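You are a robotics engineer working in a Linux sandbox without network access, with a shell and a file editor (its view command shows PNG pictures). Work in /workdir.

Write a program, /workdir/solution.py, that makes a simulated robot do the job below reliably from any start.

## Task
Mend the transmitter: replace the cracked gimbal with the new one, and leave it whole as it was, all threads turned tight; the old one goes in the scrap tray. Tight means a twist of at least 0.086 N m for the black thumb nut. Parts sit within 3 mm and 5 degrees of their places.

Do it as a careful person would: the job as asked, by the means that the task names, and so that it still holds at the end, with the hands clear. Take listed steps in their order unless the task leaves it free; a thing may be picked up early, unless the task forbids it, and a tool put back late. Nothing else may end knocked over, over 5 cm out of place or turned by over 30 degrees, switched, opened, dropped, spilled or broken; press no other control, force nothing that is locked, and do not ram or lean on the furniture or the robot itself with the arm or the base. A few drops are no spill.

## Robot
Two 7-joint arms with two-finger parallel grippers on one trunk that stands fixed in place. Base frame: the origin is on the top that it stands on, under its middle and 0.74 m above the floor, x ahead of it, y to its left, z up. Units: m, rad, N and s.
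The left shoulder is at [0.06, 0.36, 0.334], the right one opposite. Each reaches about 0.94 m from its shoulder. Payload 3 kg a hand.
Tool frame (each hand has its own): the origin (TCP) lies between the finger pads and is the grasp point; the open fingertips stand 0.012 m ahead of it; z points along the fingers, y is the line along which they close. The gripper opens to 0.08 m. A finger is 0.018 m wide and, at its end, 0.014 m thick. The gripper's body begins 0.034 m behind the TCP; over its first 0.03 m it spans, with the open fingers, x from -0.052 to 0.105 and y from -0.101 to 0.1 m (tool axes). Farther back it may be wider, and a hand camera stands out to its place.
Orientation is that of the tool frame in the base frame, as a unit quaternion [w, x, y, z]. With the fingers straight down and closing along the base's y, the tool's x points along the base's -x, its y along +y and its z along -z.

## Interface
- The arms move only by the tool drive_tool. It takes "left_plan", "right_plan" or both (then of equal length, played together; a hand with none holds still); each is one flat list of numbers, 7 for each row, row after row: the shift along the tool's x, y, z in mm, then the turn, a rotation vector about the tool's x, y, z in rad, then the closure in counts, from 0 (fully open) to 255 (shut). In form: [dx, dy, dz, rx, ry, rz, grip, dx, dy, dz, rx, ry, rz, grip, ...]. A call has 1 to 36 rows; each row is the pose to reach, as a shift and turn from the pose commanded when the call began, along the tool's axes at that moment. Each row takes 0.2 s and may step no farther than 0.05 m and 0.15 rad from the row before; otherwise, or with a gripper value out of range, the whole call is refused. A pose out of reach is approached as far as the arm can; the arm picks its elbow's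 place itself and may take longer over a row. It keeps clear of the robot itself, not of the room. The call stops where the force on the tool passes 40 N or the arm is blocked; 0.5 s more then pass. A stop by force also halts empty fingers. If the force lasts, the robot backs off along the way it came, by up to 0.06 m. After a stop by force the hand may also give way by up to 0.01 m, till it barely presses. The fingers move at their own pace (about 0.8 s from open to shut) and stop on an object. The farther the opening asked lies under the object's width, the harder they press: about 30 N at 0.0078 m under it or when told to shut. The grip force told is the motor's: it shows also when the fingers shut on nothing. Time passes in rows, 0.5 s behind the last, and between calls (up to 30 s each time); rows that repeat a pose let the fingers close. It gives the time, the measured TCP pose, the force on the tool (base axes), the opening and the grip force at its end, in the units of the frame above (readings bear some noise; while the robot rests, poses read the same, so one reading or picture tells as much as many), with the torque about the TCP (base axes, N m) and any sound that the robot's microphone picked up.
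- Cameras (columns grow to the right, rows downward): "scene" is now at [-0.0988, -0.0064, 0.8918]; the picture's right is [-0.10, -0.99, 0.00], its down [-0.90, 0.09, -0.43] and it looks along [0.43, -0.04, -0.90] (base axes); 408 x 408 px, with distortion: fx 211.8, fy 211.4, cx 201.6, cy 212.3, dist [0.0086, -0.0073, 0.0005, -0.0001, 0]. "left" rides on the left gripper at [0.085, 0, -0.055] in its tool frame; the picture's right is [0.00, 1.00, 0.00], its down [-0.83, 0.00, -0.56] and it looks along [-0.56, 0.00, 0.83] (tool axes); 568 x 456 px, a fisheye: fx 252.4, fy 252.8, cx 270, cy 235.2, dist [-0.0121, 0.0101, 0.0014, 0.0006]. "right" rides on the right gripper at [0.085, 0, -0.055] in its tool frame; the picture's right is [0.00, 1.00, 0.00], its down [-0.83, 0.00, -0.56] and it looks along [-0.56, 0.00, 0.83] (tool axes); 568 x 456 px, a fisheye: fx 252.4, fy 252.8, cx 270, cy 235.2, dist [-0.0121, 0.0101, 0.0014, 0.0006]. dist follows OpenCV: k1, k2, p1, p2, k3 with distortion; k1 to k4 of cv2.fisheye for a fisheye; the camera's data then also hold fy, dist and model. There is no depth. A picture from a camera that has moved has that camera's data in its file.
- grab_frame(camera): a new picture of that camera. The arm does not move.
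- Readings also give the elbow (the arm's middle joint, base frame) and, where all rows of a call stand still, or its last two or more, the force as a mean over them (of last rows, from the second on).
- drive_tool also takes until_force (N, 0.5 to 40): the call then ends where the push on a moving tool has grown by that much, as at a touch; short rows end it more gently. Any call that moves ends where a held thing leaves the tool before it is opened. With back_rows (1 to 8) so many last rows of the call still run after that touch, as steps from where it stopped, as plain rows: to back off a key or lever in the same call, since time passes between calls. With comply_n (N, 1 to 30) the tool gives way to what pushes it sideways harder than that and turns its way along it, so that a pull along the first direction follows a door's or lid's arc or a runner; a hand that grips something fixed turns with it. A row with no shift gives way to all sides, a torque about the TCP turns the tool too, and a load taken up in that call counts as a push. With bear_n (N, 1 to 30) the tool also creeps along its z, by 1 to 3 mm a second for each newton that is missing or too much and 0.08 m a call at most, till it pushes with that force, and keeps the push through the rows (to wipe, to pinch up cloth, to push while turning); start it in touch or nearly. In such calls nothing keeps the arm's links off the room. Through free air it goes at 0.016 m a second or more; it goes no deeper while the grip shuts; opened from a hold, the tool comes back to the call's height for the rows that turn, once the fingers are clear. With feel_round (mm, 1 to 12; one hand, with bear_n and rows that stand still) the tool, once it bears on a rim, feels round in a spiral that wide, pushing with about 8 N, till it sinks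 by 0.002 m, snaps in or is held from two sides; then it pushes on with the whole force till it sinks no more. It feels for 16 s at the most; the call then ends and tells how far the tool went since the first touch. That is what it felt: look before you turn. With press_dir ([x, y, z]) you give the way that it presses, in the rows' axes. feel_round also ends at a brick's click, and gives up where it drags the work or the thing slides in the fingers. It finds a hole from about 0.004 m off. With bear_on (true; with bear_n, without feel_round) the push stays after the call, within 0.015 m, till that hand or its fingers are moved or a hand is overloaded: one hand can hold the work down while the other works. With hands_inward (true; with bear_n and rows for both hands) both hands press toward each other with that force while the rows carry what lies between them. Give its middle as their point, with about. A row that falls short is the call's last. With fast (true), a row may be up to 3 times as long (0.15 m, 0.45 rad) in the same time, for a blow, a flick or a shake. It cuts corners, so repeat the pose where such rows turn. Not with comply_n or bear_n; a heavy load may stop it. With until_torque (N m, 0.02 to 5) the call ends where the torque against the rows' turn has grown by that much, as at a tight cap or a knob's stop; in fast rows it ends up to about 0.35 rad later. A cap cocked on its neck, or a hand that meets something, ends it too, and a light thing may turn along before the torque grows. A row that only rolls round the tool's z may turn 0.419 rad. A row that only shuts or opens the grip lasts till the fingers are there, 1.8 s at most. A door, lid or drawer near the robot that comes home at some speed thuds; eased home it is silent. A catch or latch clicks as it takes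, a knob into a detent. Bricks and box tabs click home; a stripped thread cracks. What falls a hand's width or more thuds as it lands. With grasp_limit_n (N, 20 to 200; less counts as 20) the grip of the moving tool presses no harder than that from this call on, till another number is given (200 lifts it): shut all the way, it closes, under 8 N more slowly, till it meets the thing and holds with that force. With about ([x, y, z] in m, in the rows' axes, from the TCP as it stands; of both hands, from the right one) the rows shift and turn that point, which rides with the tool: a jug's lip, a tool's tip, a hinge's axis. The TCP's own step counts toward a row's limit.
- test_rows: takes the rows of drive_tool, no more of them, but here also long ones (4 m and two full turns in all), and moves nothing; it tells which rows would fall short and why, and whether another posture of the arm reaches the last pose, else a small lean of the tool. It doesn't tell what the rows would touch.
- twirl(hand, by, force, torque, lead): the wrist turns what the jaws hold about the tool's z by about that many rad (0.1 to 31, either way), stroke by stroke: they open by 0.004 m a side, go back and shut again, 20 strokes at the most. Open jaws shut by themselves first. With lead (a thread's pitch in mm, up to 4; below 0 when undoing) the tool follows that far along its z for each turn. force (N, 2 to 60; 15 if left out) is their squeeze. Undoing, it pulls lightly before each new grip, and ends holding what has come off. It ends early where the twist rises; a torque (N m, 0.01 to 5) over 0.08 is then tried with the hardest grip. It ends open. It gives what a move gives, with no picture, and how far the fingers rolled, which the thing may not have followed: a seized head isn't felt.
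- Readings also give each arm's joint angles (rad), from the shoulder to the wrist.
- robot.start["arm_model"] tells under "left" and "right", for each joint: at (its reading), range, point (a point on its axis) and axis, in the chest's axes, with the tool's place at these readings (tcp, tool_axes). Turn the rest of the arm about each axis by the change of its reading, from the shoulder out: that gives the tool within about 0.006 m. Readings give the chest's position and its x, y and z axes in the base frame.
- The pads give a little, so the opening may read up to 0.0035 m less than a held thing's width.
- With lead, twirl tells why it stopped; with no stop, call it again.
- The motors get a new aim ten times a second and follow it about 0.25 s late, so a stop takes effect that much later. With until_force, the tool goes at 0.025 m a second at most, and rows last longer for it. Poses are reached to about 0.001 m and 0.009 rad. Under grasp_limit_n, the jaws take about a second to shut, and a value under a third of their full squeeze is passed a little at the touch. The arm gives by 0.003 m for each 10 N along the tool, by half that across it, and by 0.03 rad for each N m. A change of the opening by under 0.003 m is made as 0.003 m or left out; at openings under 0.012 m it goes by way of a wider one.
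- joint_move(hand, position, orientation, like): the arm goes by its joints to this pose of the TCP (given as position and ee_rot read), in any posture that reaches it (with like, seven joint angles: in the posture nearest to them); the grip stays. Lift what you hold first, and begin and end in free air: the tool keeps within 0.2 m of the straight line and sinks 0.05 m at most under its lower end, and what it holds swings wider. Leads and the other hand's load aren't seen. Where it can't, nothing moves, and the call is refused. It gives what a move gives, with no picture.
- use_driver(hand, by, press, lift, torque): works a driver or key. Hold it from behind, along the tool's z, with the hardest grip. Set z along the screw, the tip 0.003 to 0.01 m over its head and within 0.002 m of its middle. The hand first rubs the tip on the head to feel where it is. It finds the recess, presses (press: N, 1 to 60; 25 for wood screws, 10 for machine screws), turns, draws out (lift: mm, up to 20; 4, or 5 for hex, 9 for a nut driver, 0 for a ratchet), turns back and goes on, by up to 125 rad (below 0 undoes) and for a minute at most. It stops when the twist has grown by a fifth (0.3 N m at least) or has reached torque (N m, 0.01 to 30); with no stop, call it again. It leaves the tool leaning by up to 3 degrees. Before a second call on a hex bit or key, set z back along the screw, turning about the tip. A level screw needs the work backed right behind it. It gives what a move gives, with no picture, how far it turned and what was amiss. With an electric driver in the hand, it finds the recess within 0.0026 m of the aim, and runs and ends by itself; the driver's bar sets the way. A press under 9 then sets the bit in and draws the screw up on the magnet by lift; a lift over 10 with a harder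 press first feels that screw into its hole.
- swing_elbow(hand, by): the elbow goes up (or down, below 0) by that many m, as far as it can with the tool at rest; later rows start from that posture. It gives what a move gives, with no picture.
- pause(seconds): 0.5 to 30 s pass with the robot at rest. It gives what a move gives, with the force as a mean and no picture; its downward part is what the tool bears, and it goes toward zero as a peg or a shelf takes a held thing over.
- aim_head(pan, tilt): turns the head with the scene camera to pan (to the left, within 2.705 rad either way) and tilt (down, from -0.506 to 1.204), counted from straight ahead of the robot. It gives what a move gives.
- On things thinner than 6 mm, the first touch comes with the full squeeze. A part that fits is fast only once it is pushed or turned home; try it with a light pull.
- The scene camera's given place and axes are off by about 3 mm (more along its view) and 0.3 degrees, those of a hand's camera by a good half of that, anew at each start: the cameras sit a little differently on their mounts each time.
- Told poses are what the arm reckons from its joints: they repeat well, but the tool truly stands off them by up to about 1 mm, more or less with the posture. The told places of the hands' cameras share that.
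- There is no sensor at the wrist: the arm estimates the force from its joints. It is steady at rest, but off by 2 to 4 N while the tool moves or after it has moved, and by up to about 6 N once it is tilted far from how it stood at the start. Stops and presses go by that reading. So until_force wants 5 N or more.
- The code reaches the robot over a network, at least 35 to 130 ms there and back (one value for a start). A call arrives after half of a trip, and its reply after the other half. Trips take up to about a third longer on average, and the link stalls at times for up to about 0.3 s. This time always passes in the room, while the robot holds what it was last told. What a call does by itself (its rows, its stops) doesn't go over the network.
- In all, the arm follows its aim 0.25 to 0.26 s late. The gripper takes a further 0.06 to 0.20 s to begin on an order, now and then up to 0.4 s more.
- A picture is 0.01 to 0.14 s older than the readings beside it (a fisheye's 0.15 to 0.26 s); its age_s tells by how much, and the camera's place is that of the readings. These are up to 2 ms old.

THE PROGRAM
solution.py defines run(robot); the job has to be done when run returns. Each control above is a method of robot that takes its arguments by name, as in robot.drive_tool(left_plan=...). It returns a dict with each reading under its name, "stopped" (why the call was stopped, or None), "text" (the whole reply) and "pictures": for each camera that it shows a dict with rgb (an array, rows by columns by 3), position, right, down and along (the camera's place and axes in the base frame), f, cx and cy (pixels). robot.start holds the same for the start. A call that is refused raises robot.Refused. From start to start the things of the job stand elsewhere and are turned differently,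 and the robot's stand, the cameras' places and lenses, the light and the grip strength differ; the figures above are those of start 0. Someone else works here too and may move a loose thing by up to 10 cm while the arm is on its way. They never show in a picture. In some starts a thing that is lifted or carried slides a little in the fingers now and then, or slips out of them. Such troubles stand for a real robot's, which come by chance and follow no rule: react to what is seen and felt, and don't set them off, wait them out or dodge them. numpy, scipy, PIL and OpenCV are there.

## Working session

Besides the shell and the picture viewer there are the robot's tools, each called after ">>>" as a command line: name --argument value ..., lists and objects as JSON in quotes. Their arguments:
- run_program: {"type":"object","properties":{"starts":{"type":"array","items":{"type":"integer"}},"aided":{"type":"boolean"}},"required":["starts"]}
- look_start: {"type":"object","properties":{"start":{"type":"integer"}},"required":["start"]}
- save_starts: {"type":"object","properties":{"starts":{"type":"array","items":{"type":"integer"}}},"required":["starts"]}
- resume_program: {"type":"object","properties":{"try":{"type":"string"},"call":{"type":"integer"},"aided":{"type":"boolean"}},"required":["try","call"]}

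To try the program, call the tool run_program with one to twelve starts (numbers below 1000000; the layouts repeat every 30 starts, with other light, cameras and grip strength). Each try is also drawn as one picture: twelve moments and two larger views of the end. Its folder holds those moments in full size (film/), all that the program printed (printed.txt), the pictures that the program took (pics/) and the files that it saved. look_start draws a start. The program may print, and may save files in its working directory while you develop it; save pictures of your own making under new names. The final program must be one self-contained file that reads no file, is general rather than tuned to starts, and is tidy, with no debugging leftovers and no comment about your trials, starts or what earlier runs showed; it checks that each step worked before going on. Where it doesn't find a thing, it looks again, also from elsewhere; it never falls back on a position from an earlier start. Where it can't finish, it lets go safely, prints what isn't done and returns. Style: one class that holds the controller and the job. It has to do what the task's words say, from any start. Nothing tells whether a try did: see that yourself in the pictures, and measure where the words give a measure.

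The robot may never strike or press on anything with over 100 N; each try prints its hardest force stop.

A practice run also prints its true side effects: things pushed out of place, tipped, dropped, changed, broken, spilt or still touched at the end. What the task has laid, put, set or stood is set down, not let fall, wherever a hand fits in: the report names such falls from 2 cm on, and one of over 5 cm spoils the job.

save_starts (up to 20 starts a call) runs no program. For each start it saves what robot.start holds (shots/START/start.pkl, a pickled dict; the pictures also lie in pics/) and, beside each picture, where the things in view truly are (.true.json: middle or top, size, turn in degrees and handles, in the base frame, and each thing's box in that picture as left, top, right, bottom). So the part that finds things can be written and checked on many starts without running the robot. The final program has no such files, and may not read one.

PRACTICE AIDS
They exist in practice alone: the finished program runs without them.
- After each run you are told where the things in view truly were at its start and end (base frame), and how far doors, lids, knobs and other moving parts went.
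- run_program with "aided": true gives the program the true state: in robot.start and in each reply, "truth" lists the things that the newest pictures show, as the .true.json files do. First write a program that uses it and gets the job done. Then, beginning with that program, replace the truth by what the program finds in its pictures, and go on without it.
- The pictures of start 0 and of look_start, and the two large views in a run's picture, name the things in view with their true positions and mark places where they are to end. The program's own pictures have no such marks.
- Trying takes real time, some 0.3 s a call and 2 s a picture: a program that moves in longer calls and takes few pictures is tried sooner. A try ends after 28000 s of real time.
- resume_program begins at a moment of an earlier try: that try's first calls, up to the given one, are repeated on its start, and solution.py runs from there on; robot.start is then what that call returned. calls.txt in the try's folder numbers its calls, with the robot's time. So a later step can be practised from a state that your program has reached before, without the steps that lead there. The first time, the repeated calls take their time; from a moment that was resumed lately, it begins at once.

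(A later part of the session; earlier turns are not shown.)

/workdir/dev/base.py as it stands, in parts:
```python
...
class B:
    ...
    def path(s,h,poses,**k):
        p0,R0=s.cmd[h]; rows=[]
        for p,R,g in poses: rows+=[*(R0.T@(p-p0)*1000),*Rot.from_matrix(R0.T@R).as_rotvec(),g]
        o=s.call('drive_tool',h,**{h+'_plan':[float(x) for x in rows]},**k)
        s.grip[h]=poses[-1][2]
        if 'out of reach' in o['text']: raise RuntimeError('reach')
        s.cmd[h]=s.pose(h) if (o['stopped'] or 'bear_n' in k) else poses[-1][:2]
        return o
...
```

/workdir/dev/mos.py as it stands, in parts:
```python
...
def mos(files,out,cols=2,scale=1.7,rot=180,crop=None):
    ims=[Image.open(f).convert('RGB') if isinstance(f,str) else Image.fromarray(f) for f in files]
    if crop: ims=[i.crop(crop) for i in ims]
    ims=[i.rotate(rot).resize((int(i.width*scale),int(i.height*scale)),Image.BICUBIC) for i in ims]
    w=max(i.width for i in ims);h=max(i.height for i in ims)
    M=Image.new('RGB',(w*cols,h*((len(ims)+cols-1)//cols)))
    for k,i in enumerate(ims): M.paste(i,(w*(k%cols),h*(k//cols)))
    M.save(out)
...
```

```bash
cd /workdir && ls && ls runs && cat dev/base.py && cat dev/mos.py && cat dev/cams.py
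```

```text
dev
pics
runs
shots
solution.py
start0
survey.py
002_start1
004_start2
005_start2
006_start2
007_start2
008_start2
009_start2
010_start2
011_start10
011_start19
011_start28
011_start3
011_start5
011_start6
011_start7
011_start9
import numpy as np, pickle
from scipy.spatial.transform import Rotation as Rot
DOWN=np.diag([-1.,1,-1])
SH={'left':np.array([0.06,0.36]),'right':np.array([0.06,-0.36])}
def Rz(a): return Rot.from_euler('z',a).as_matrix()
def Ry(a): return Rot.from_euler('y',a).as_matrix()
def tool(yaw=0,pitch=0): return Rz(np.radians(yaw))@Ry(np.radians(pitch))@DOWN
def yaw_of(R): return np.arctan2(-R[0,1],R[1,1])
def wrap(a): return (a+np.pi)%(2*np.pi)-np.pi
class B:
    def __init__(s,robot):
        s.r=robot; s.last=robot.start; s.n=0
        s.grip={h:(255 if s.last[h+'_grip_force']>5 else float(np.clip(255*(1-s.last[h+'_finger_gap']/0.08),0,255))) for h in SH}
        s.cmd={h:s.pose(h) for h in SH}
    def pose(s,h):
        q=s.last[h+'_ee_rot']
        return np.array(s.last[h+'_position'],float), Rot.from_quat([q[1],q[2],q[3],q[0]]).as_matrix()
    def call(s,name,h=None,**k):
        o=getattr(s.r,name)(**k)
        if 'left_position' in o: s.last=o
        h=h or k.get('hand')
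        if h and 'left_position' in o:
            p,R=s.pose(h)
            print(name[:5],h[0],o['t'],'p',np.round(p*1000,1),'yaw %.1f'%np.degrees(yaw_of(R)),'z',np.round(np.degrees(R[:2,2]),1),'F',o[h+'_contact_force'],'Tz',o[h+'_ft_torque'][2],'gap',o[h+'_finger_gap'],o[h+'_grip_force'],'q',np.round(o[h+'_joint angles'],2)[[2,3,4,6]])
            if name!='drive_tool' and name!='pause': s.cmd[h]=s.pose(h)
        ex=[l for l in o['text'].split('\n') if not l.startswith(('left_','right_','chest','t:','head')) and 'joints allow' not in l]
        if ex: print('    ',ex)
        return o
    def path(s,h,poses,**k):
        p0,R0=s.cmd[h]; rows=[]
        for p,R,g in poses: rows+=[*(R0.T@(p-p0)*1000),*Rot.from_matrix(R0.T@R).as_rotvec(),g]
        o=s.call('drive_tool',h,**{h+'_plan':[float(x) for x in rows]},**k)
        s.grip[h]=poses[-1][2]
        if 'out of reach' in o['text']: raise RuntimeError('reach')
        s.cmd[h]=s.pose(h) if (o['stopped'] or 'bear_n' in k) else poses[-1][:2]
        return o
    def move(s,h,p,R=None,grip=None,v=0.045,w=0.14,hold=0,**k):
        p0,R0=s.cmd[h]; p=np.array(p,float)
        if R is None: R=R0
        if grip is not None: s.grip[h]=grip
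        az=lambda p: np.arctan2(*(p[:2]-SH[h])[::-1])
        sg=1 if h=='right' else -1
        y0=yaw_of(R0); dy=wrap(yaw_of(R)-y0)
        q7=s.last[h+'_joint angles'][6]
        dy=min((dy-2*np.pi,dy,dy+2*np.pi),key=lambda d:abs(q7+sg*(az(p)-az(p0)-d)+0.785))
        rv=Rot.from_matrix((Rz(dy)@R0).T@R).as_rotvec()
        if abs(dy)>0.8 and not k: k['fast']=True; w=0.35
        n=max(1,int(np.ceil(max(np.linalg.norm(p-p0)/v,(abs(dy)+np.linalg.norm(rv))/w))))
        P=[(p0+(p-p0)*i/n,Rz(dy*i/n)@R0@Rot.from_rotvec(rv*i/n).as_matrix(),s.grip[h]) for i in range(1,n+1)]
        P+=P[-1:]*hold
        for i in range(0,len(P),36):
            o=s.path(h,P[i:i+36],**k)
            if o['stopped']:
                if 'until_force' not in k: raise RuntimeError('stopped')
                break
        return o
    def setgap(s,h,gap,**k):
        s.grip[h]=float(np.clip(255*(1-gap/0.08),0,255))
        return s.call('drive_tool',h,**{h+'_plan':[0,0,0,0,0,0,s.grip[h]]},**k)
    def pic(s,h,name=None):
        o=s.r.grab_frame(camera=h); c=o['pictures'][h]
        c=dict(c); c['truth']=o.get('truth'); c['hand']=h; c['read']={k:v for k,v in s.last.items() if k not in('pictures','truth','arm_model')}
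        s.n+=1
        pickle.dump(c,open("p%02d.pkl"%s.n,'wb')); print('  pic',s.n,name or '')
        return c
def tr(c,*names):
    for t in c['truth'] or []:
        if any(n in t['name'] for n in names): print('  TRUE',t['name'],t.get('centre'),t.get('yaw'),t.get('tilt'),t.get('foot_top_z'))
import sys
from PIL import Image
def mos(files,out,cols=2,scale=1.7,rot=180,crop=None):
    ims=[Image.open(f).convert('RGB') if isinstance(f,str) else Image.fromarray(f) for f in files]
    if crop: ims=[i.crop(crop) for i in ims]
    ims=[i.rotate(rot).resize((int(i.width*scale),int(i.height*scale)),Image.BICUBIC) for i in ims]
    w=max(i.width for i in ims);h=max(i.height for i in ims)
    M=Image.new('RGB',(w*cols,h*((len(ims)+cols-1)//cols)))
    for k,i in enumerate(ims): M.paste(i,(w*(k%cols),h*(k//cols)))
    M.save(out)
if __name__=='__main__':
    mos(sys.argv[4:],sys.argv[1],int(sys.argv[2]),float(sys.argv[3]))
import pickle,numpy as np,json,sys
sys.path.insert(0,'dev')
from mos import mos
from scipy.spatial.transform import Rotation as Rot
np.set_printoptions(precision=2,suppress=True,linewidth=170)
ims=[];A=[]
for k in range(30):
    s=pickle.load(open(f'shots/{k}/start.pkl','rb'))
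    for h in ('left','right'):
        c=s['pictures'][h]; q=s[h+'_ee_rot']; R=Rot.from_quat([*q[1:],q[0]]).as_matrix()
        p=R.T@(c['position']-s[h+'_position']); M=R.T@np.array([c['right'],c['down'],c['along']]).T
        A.append([*p*1000,*Rot.from_matrix(M).as_euler('zyx',degrees=True),c['f'],c['fy'],c['cx'],c['cy'],*c['dist']*100])
        if k<12: ims.append(c['rgb'])
    for t in json.load(open(f'shots/{k}/pics/000_scene.true.json'))['things']:
        if t['name']=='new gimbal' and t['tilt']: print(k,t)
A=np.array(A); print(A[:8]); print(A[0::2].mean(0),A[1::2].mean(0),A.std(0),sep='\n')
mos(ims,'pics/a.png',4,1.2,crop=(70,270,470,430))
```

```bash
cd /workdir && cat shots/0/pics/000_scene.true.json | head -c 5000; ls runs/011_start3; cat solution.py | tail -60
```

```text
{"time_s": 0.0, "things": [{"name": "new gimbal", "centre": [0.178, -0.128, 0.042], "size": [0.05, 0.05, 0.063], "yaw": -90.0, "tilt": 0, "foot_top_z": [0.01, 0.073], "box": [216, 232, 230, 246]}, {"name": "right gimbal", "centre": [0.228, -0.016, 0.048], "size": [0.05, 0.05, 0.063], "yaw": -90.0, "tilt": 0, "foot_top_z": [0.016, 0.079], "box": [191, 224, 201, 233]}, {"name": "white face shell", "centre": [0.22, 0.03, 0.05], "size": [0.172, 0.126, 0.031], "yaw": -90.0, "tilt": 0, "foot_top_z": [0.034, 0.065], "box": [164, 217, 207, 249]}, {"name": "cracked gimbal", "centre": [0.228, 0.076, 0.048], "size": [0.05, 0.05, 0.063], "yaw": -90.0, "tilt": 0, "foot_top_z": [0.016, 0.079], "box": [169, 226, 180, 236]}, {"name": "scrap tray", "top": [0.286, -0.21, 0.014], "size": [0.09, 0.09], "yaw": 90.0}, {"name": "transmitter leaflet", "centre": [0.516, -0.065, 0.133], "size": [0.42, 0.193, 0.265], "yaw": -92.0, "tilt": 0, "foot_top_z": [0.0, 0.265], "box": [147, 127, 251, 197]}, {"name": "orange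 fuse", "centre": [0.347, 0.445, 0.02], "size": [0.029, 0.009, 0.033], "yaw": -90.0, "tilt": 0, "foot_top_z": [0.003, 0.036], "box": [87, 214, 96, 218]}, {"name": "scrap tray", "centre": [0.286, -0.21, 0.024], "size": [0.1, 0.1, 0.028], "yaw": -90.0, "tilt": 0, "foot_top_z": [0.01, 0.038], "box": [225, 203, 251, 227]}, {"name": "green repair board", "centre": [0.265, 0.03, 0.01], "size": [0.6, 0.25, 0.02], "yaw": -90.0, "tilt": 0, "foot_top_z": [0.0, 0.02], "box": [116, 195, 257, 261]}, {"name": "blue pack lid", "centre": [0.277, 0.435, 0.017], "size": [0.142, 0.053, 0.034], "yaw": -90.0, "tilt": 0, "foot_top_z": [0.0, 0.034], "box": [76, 224, 111, 239]}]}calls.txt
film
film.png
p01.pkl
p02.pkl
p03.pkl
p04.pkl
p05.pkl
p06.pkl
pics
printed.txt
solution.py
        o=s.call('drive_tool',h,**{h+'_plan':[float(x) for x in rows]},**k)
        s.grip[h]=poses[-1][2]
        if 'out of reach' in o['text']: raise RuntimeError('reach')
        s.cmd[h]=s.pose(h) if (o['stopped'] or 'bear_n' in k) else poses[-1][:2]
        return o
    def move(s,h,p,R=None,grip=None,v=0.045,w=0.14,hold=0,**k):
        p0,R0=s.cmd[h]; p=np.array(p,float)
        if R is None: R=R0
        if grip is not None: s.grip[h]=grip
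        az=lambda p: np.arctan2(*(p[:2]-SH[h])[::-1])
        sg=1 if h=='right' else -1
        y0=yaw_of(R0); dy=wrap(yaw_of(R)-y0)
        q7=s.last[h+'_joint angles'][6]
        dy=min((dy-2*np.pi,dy,dy+2*np.pi),key=lambda d:abs(q7+sg*(az(p)-az(p0)-d)+0.785))
        rv=Rot.from_matrix((Rz(dy)@R0).T@R).as_rotvec()
        if abs(dy)>0.8 and not k: k['fast']=True; w=0.35
        n=max(1,int(np.ceil(max(np.linalg.norm(p-p0)/v,(abs(dy)+np.linalg.norm(rv))/w))))
        P=[(p0+(p-p0)*i/n,Rz(dy*i/n)@R0@Rot.from_rotvec(rv*i/n).as_matrix(),s.grip[h]) for i in range(1,n+1)]
        P+=P[-1:]*hold
        for i in range(0,len(P),36):
            o=s.path(h,P[i:i+36],**k)
            if o['stopped']:
                if 'until_force' not in k: raise RuntimeError('stopped')
                break
        return o
    def setgap(s,h,gap,**k):
        s.grip[h]=float(np.clip(255*(1-gap/0.08),0,255))
        return s.call('drive_tool',h,**{h+'_plan':[0,0,0,0,0,0,s.grip[h]]},**k)
    def pic(s,h,name=None):
        o=s.r.grab_frame(camera=h); c=o['pictures'][h]
        c=dict(c); c['truth']=o.get('truth'); c['hand']=h; c['read']={k:v for k,v in s.last.items() if k not in('pictures','truth','arm_model')}
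        s.n+=1
        pickle.dump(c,open("p%02d.pkl"%s.n,'wb')); print('  pic',s.n,name or '')
        return c
def tr(c,*names):
    for t in c['truth'] or []:
        if any(n in t['name'] for n in names): print('  TRUE',t['name'],t.get('centre'),t.get('yaw'),t.get('tilt'),t.get('foot_top_z'))
def get(T,n):
    return [t for t in T if t['name']==n and 'centre' in t][0]
def run(robot):
    b=B(robot); Z=np.array([0,0,1.])
    T=np.array(get(robot.start['truth'],'white face shell')['centre'])*[1,1,0]
    g=get(robot.start['truth'],'new gimbal'); G=np.array(g['centre'])*[1,1,0]
    for h in SH:
        p=b.cmd[h][0]
        if p[2]<0.32: b.move(h,[p[0],p[1],0.33])
    b.move('left',[0.34,0.66,0.38],tool(30))
    h='right'
    b.move(h,[0.36,0.03,0.33],tool()); b.pic(h)
    b.move(h,T+[0,0,0.11]); b.pic(h)
    b.move(h,T+[-0.044,-0.066,0.10],tool(90)); b.pic(h)
    b.move(h,T+[-0.044,0.066,0.10],tool(200)); b.pic(h)
    if np.linalg.norm(G[:2]-SH[h])<0.315:
        b.move(h,[0.38,-0.2,0.25],tool(90)); b.move(h,[0.45,-0.45,0.33],tool(0)); h='left'
        b.move(h,[0.42,0.35,0.33],tool(-10)); b.move(h,[0.36,0.1,0.2],tool(-50)); b.pic(h)
    b.move(h,G+0.11*Z,tool(-70 if h=='left' else 130)); b.pic(h)
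    if h=='left':
        for a in (-70,-40,0,40,80,120,160,200):
            o=robot.test_rows(left_plan=[0,0,0,0,0,np.radians(a),0, 0,0,72,0,0,np.radians(a),0]); print('test yaw',-70-a,o['text'])
    b.move(h,G+0.11*Z,tool(-160 if h=='left' else 30)); b.pic(h)
```

```bash
cd /workdir && ls runs/011_start*/pics | head -80; python dev/mos.py pics/a.png 3 1.1 $(ls runs/011_start3/pics/*.png | head -9)
```

```text
runs/011_start10/pics:
000_left.json
000_left.png
000_right.json
000_right.png
000_scene.json
000_scene.png
004_right.json
004_right.png
007_right.json
007_right.png
009_right.json
009_right.png
011_right.json
011_right.png
018_left.json
018_left.png
020_left.json
020_left.png
030_left.json
030_left.png

runs/011_start19/pics:
000_left.json
000_left.png
000_right.json
000_right.png
000_scene.json
000_scene.png
006_right.json
006_right.png
009_right.json
009_right.png
011_right.json
011_right.png
013_right.json
013_right.png
020_left.json
020_left.png
023_left.json
023_left.png
033_left.json
033_left.png

runs/011_start28/pics:
000_left.json
000_left.png
000_right.json
000_right.png
000_scene.json
000_scene.png
004_right.json
004_right.png
007_right.json
007_right.png
009_right.json
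009_right.png
011_right.json
011_right.png
014_right.json
014_right.png
016_right.json
016_right.png

runs/011_start3/pics:
000_left.json
000_left.png
000_right.json
000_right.png
000_scene.json
000_scene.png
006_right.json
006_right.png
008_right.json
008_right.png
010_right.json
010_right.png
013_right.json
013_right.png
015_right.json
```

View /workdir/pics/a.png

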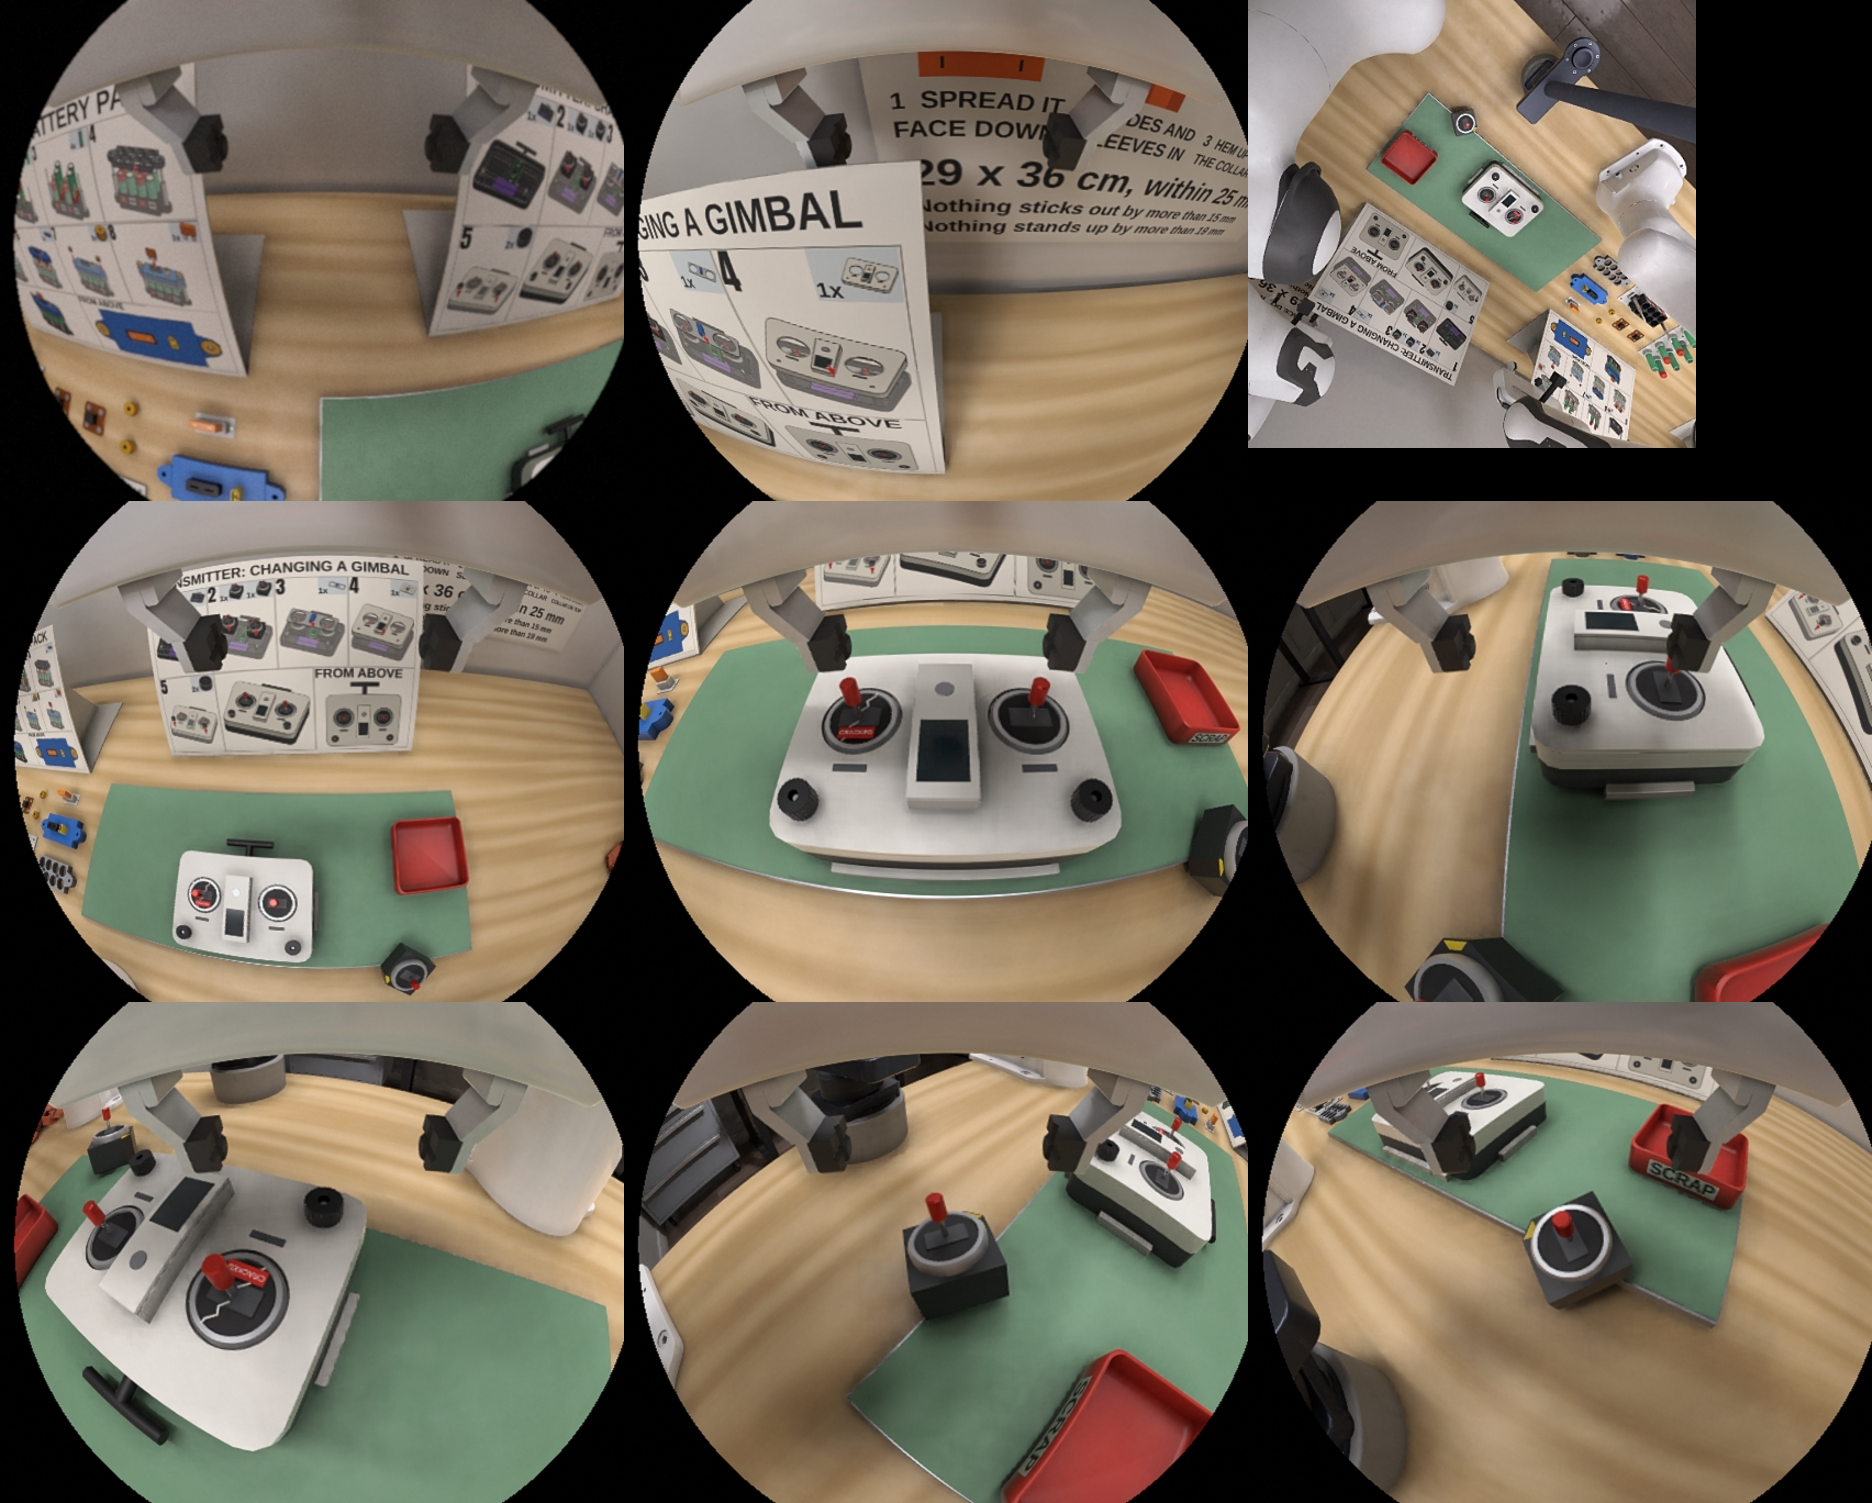

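```bash
cd /workdir && cat > dev/pk.py <<'E'
import sys,pickle
sys.path.insert(0,'dev')
from mos import mos
out,cols,scale=sys.argv[1],int(sys.argv[2]),float(sys.argv[3])
fs=[]
for a in sys.argv[4:]:
    d,ns=a.split(':')
    for n in ns.split(','): fs.append(pickle.load(open(f'runs/{d}/p{int(n):02d}.pkl','rb'))['rgb'])
mos(fs,out,cols,scale)
E
python dev/pk.py pics/a.png 3 1.1 007_start2:15,19,20 008_start2:3,5,7,12,13,20
```

```text
(no output)
```

View /workdir/pics/a.png

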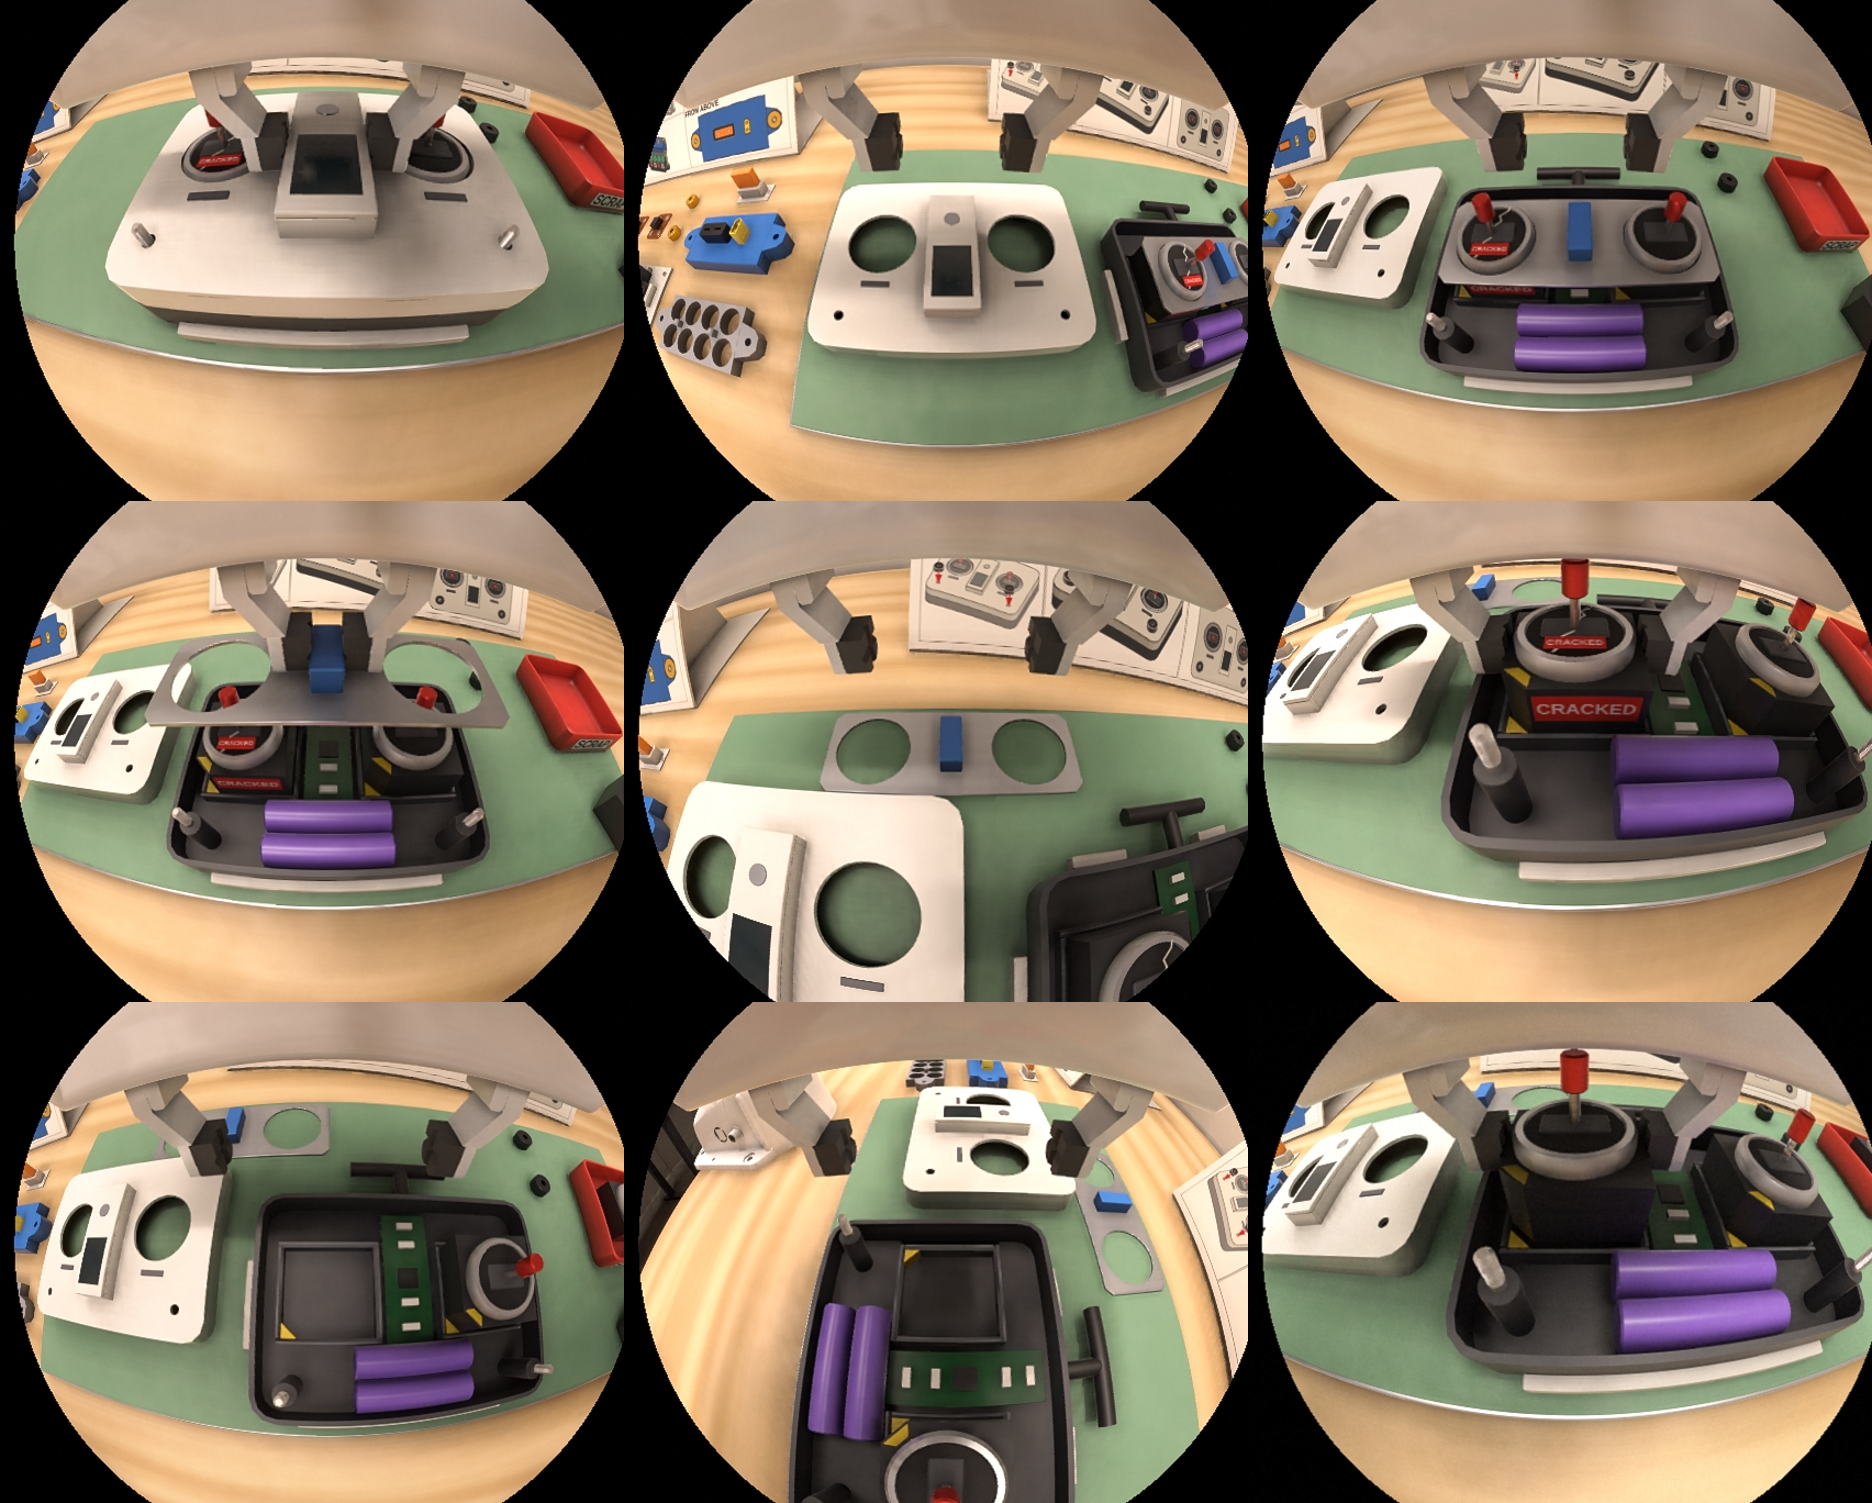

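```bash
cd /workdir && cat > dev/ortho.py <<'E'
import pickle,numpy as np,cv2
from PIL import Image
def load(d,n): return pickle.load(open(f'/workdir/runs/{d}/p{int(n):02d}.pkl','rb'))
def proj(c,P):
    q=(P-c['position'])@np.array([c['right'],c['down'],c['along']]).T
    r=np.hypot(q[...,0],q[...,1])+1e-12; t=np.arctan2(r,q[...,2]); k=c['dist']; t2=t*t
    s=t*(1+t2*(k[0]+t2*(k[1]+t2*(k[2]+t2*k[3]))))/r
    return np.stack([c['cx']+c['f']*q[...,0]*s,c['cy']+c['fy']*q[...,1]*s],-1)
def ortho(c,o,hx,hy,res=0.00015,grid=0.01,ax=(1,0,0),ay=(0,1,0),gamma=1.0):
    xs=np.arange(hx,-hx,-res); ys=np.arange(hy,-hy,-res)
    P=np.array(o)+xs[:,None,None]*np.array(ax)+ys[None,:,None]*np.array(ay)
    uv=proj(c,P).astype(np.float32)
    im=cv2.remap(c['rgb'],uv[...,0],uv[...,1],cv2.INTER_CUBIC)
    im=(255*(im/255.)**gamma).astype(np.uint8)
    for g in np.arange(-30,31)*grid:
        i=int(round((hx-g)/res)); j=int(round((hy-g)/res))
        if 0<=i<len(xs): im[i,::4]=(0,255,255); cv2.putText(im,'%g'%round(g*1000,1),(2,i-2),0,0.4,(255,255,0))
        if 0<=j<len(ys): im[::4,j]=(0,255,255); cv2.putText(im,'%g'%round(g*1000,1),(j+2,12),0,0.4,(255,255,0))
    return im
def save(ims,out,cols=2):
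    w=max(i.shape[1] for i in ims);h=max(i.shape[0] for i in ims)
    M=np.zeros((h*((len(ims)+cols-1)//cols),w*cols,3),np.uint8)
    for k,i in enumerate(ims): M[h*(k//cols):h*(k//cols)+i.shape[0],w*(k%cols):w*(k%cols)+i.shape[1]]=i
    Image.fromarray(M).save(out)
def truth(c,n):
    return ([t for t in c['truth'] if t['name']==n and 'centre' in t]+[None])[0]
E
python - <<'E'
import sys; sys.path.insert(0,'dev')
from ortho import *
import json,glob
for s in (3,5,6,7,9,10,19,28):
    t0=[t for t in json.load(open(f'shots/{s}/pics/000_scene.true.json'))['things'] if t['name']=='new gimbal'][0]
    print(s,t0['centre'],t0['yaw'],t0['tilt'],[ (lambda t:t and (t['centre'],t['yaw'],t['tilt']))(truth(pickle.load(open(f,'rb')),'new gimbal')) for f in sorted(glob.glob(f'runs/011_start{s}/p*.pkl'))][-1:])
c=load('011_start3',2); T=np.array(truth(c,'white face shell')['centre'])*[1,1,0]
print(T)
save([ortho(c,T+[0,0,0.052],0.075,0.1,0.0002),ortho(c,T+[0,0,0.065],0.075,0.1,0.0002),ortho(load('011_start3',4),T+[0,0,0.052],0.075,0.1,0.0002),ortho(load('011_start3',1),T+[0,0,0.052],0.075,0.1,0.0002)],'pics/a.png')
E
```

```text
3 [0.181, -0.069, 0.04] -126.0 16 [([0.181, -0.069, 0.04], -126.0, 16)]
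5 [0.175, -0.222, 0.038] 20.0 15 [([0.175, -0.222, 0.038], 20.0, 15)]
6 [0.182, 0.179, 0.042] 128.0 0 [([0.182, 0.179, 0.042], 128.0, 0)]
7 [0.179, -0.198, 0.039] 170.0 20 [([0.179, -0.198, 0.039], 170.0, 20)]
9 [0.176, -0.184, 0.039] 127.0 14 [([0.176, -0.184, 0.039], 127.0, 14)]
10 [0.172, -0.07, 0.037] -83.0 16 [([0.172, -0.07, 0.037], -83.0, 16)]
19 [0.151, -0.191, 0.042] -54.0 0 [([0.151, -0.191, 0.042], -54.0, 0)]
28 [0.224, -0.034, 0.042] -127.0 0 [([0.224, -0.034, 0.042], -127.0, 0)]
[0.27 0.13 0.  ]
```

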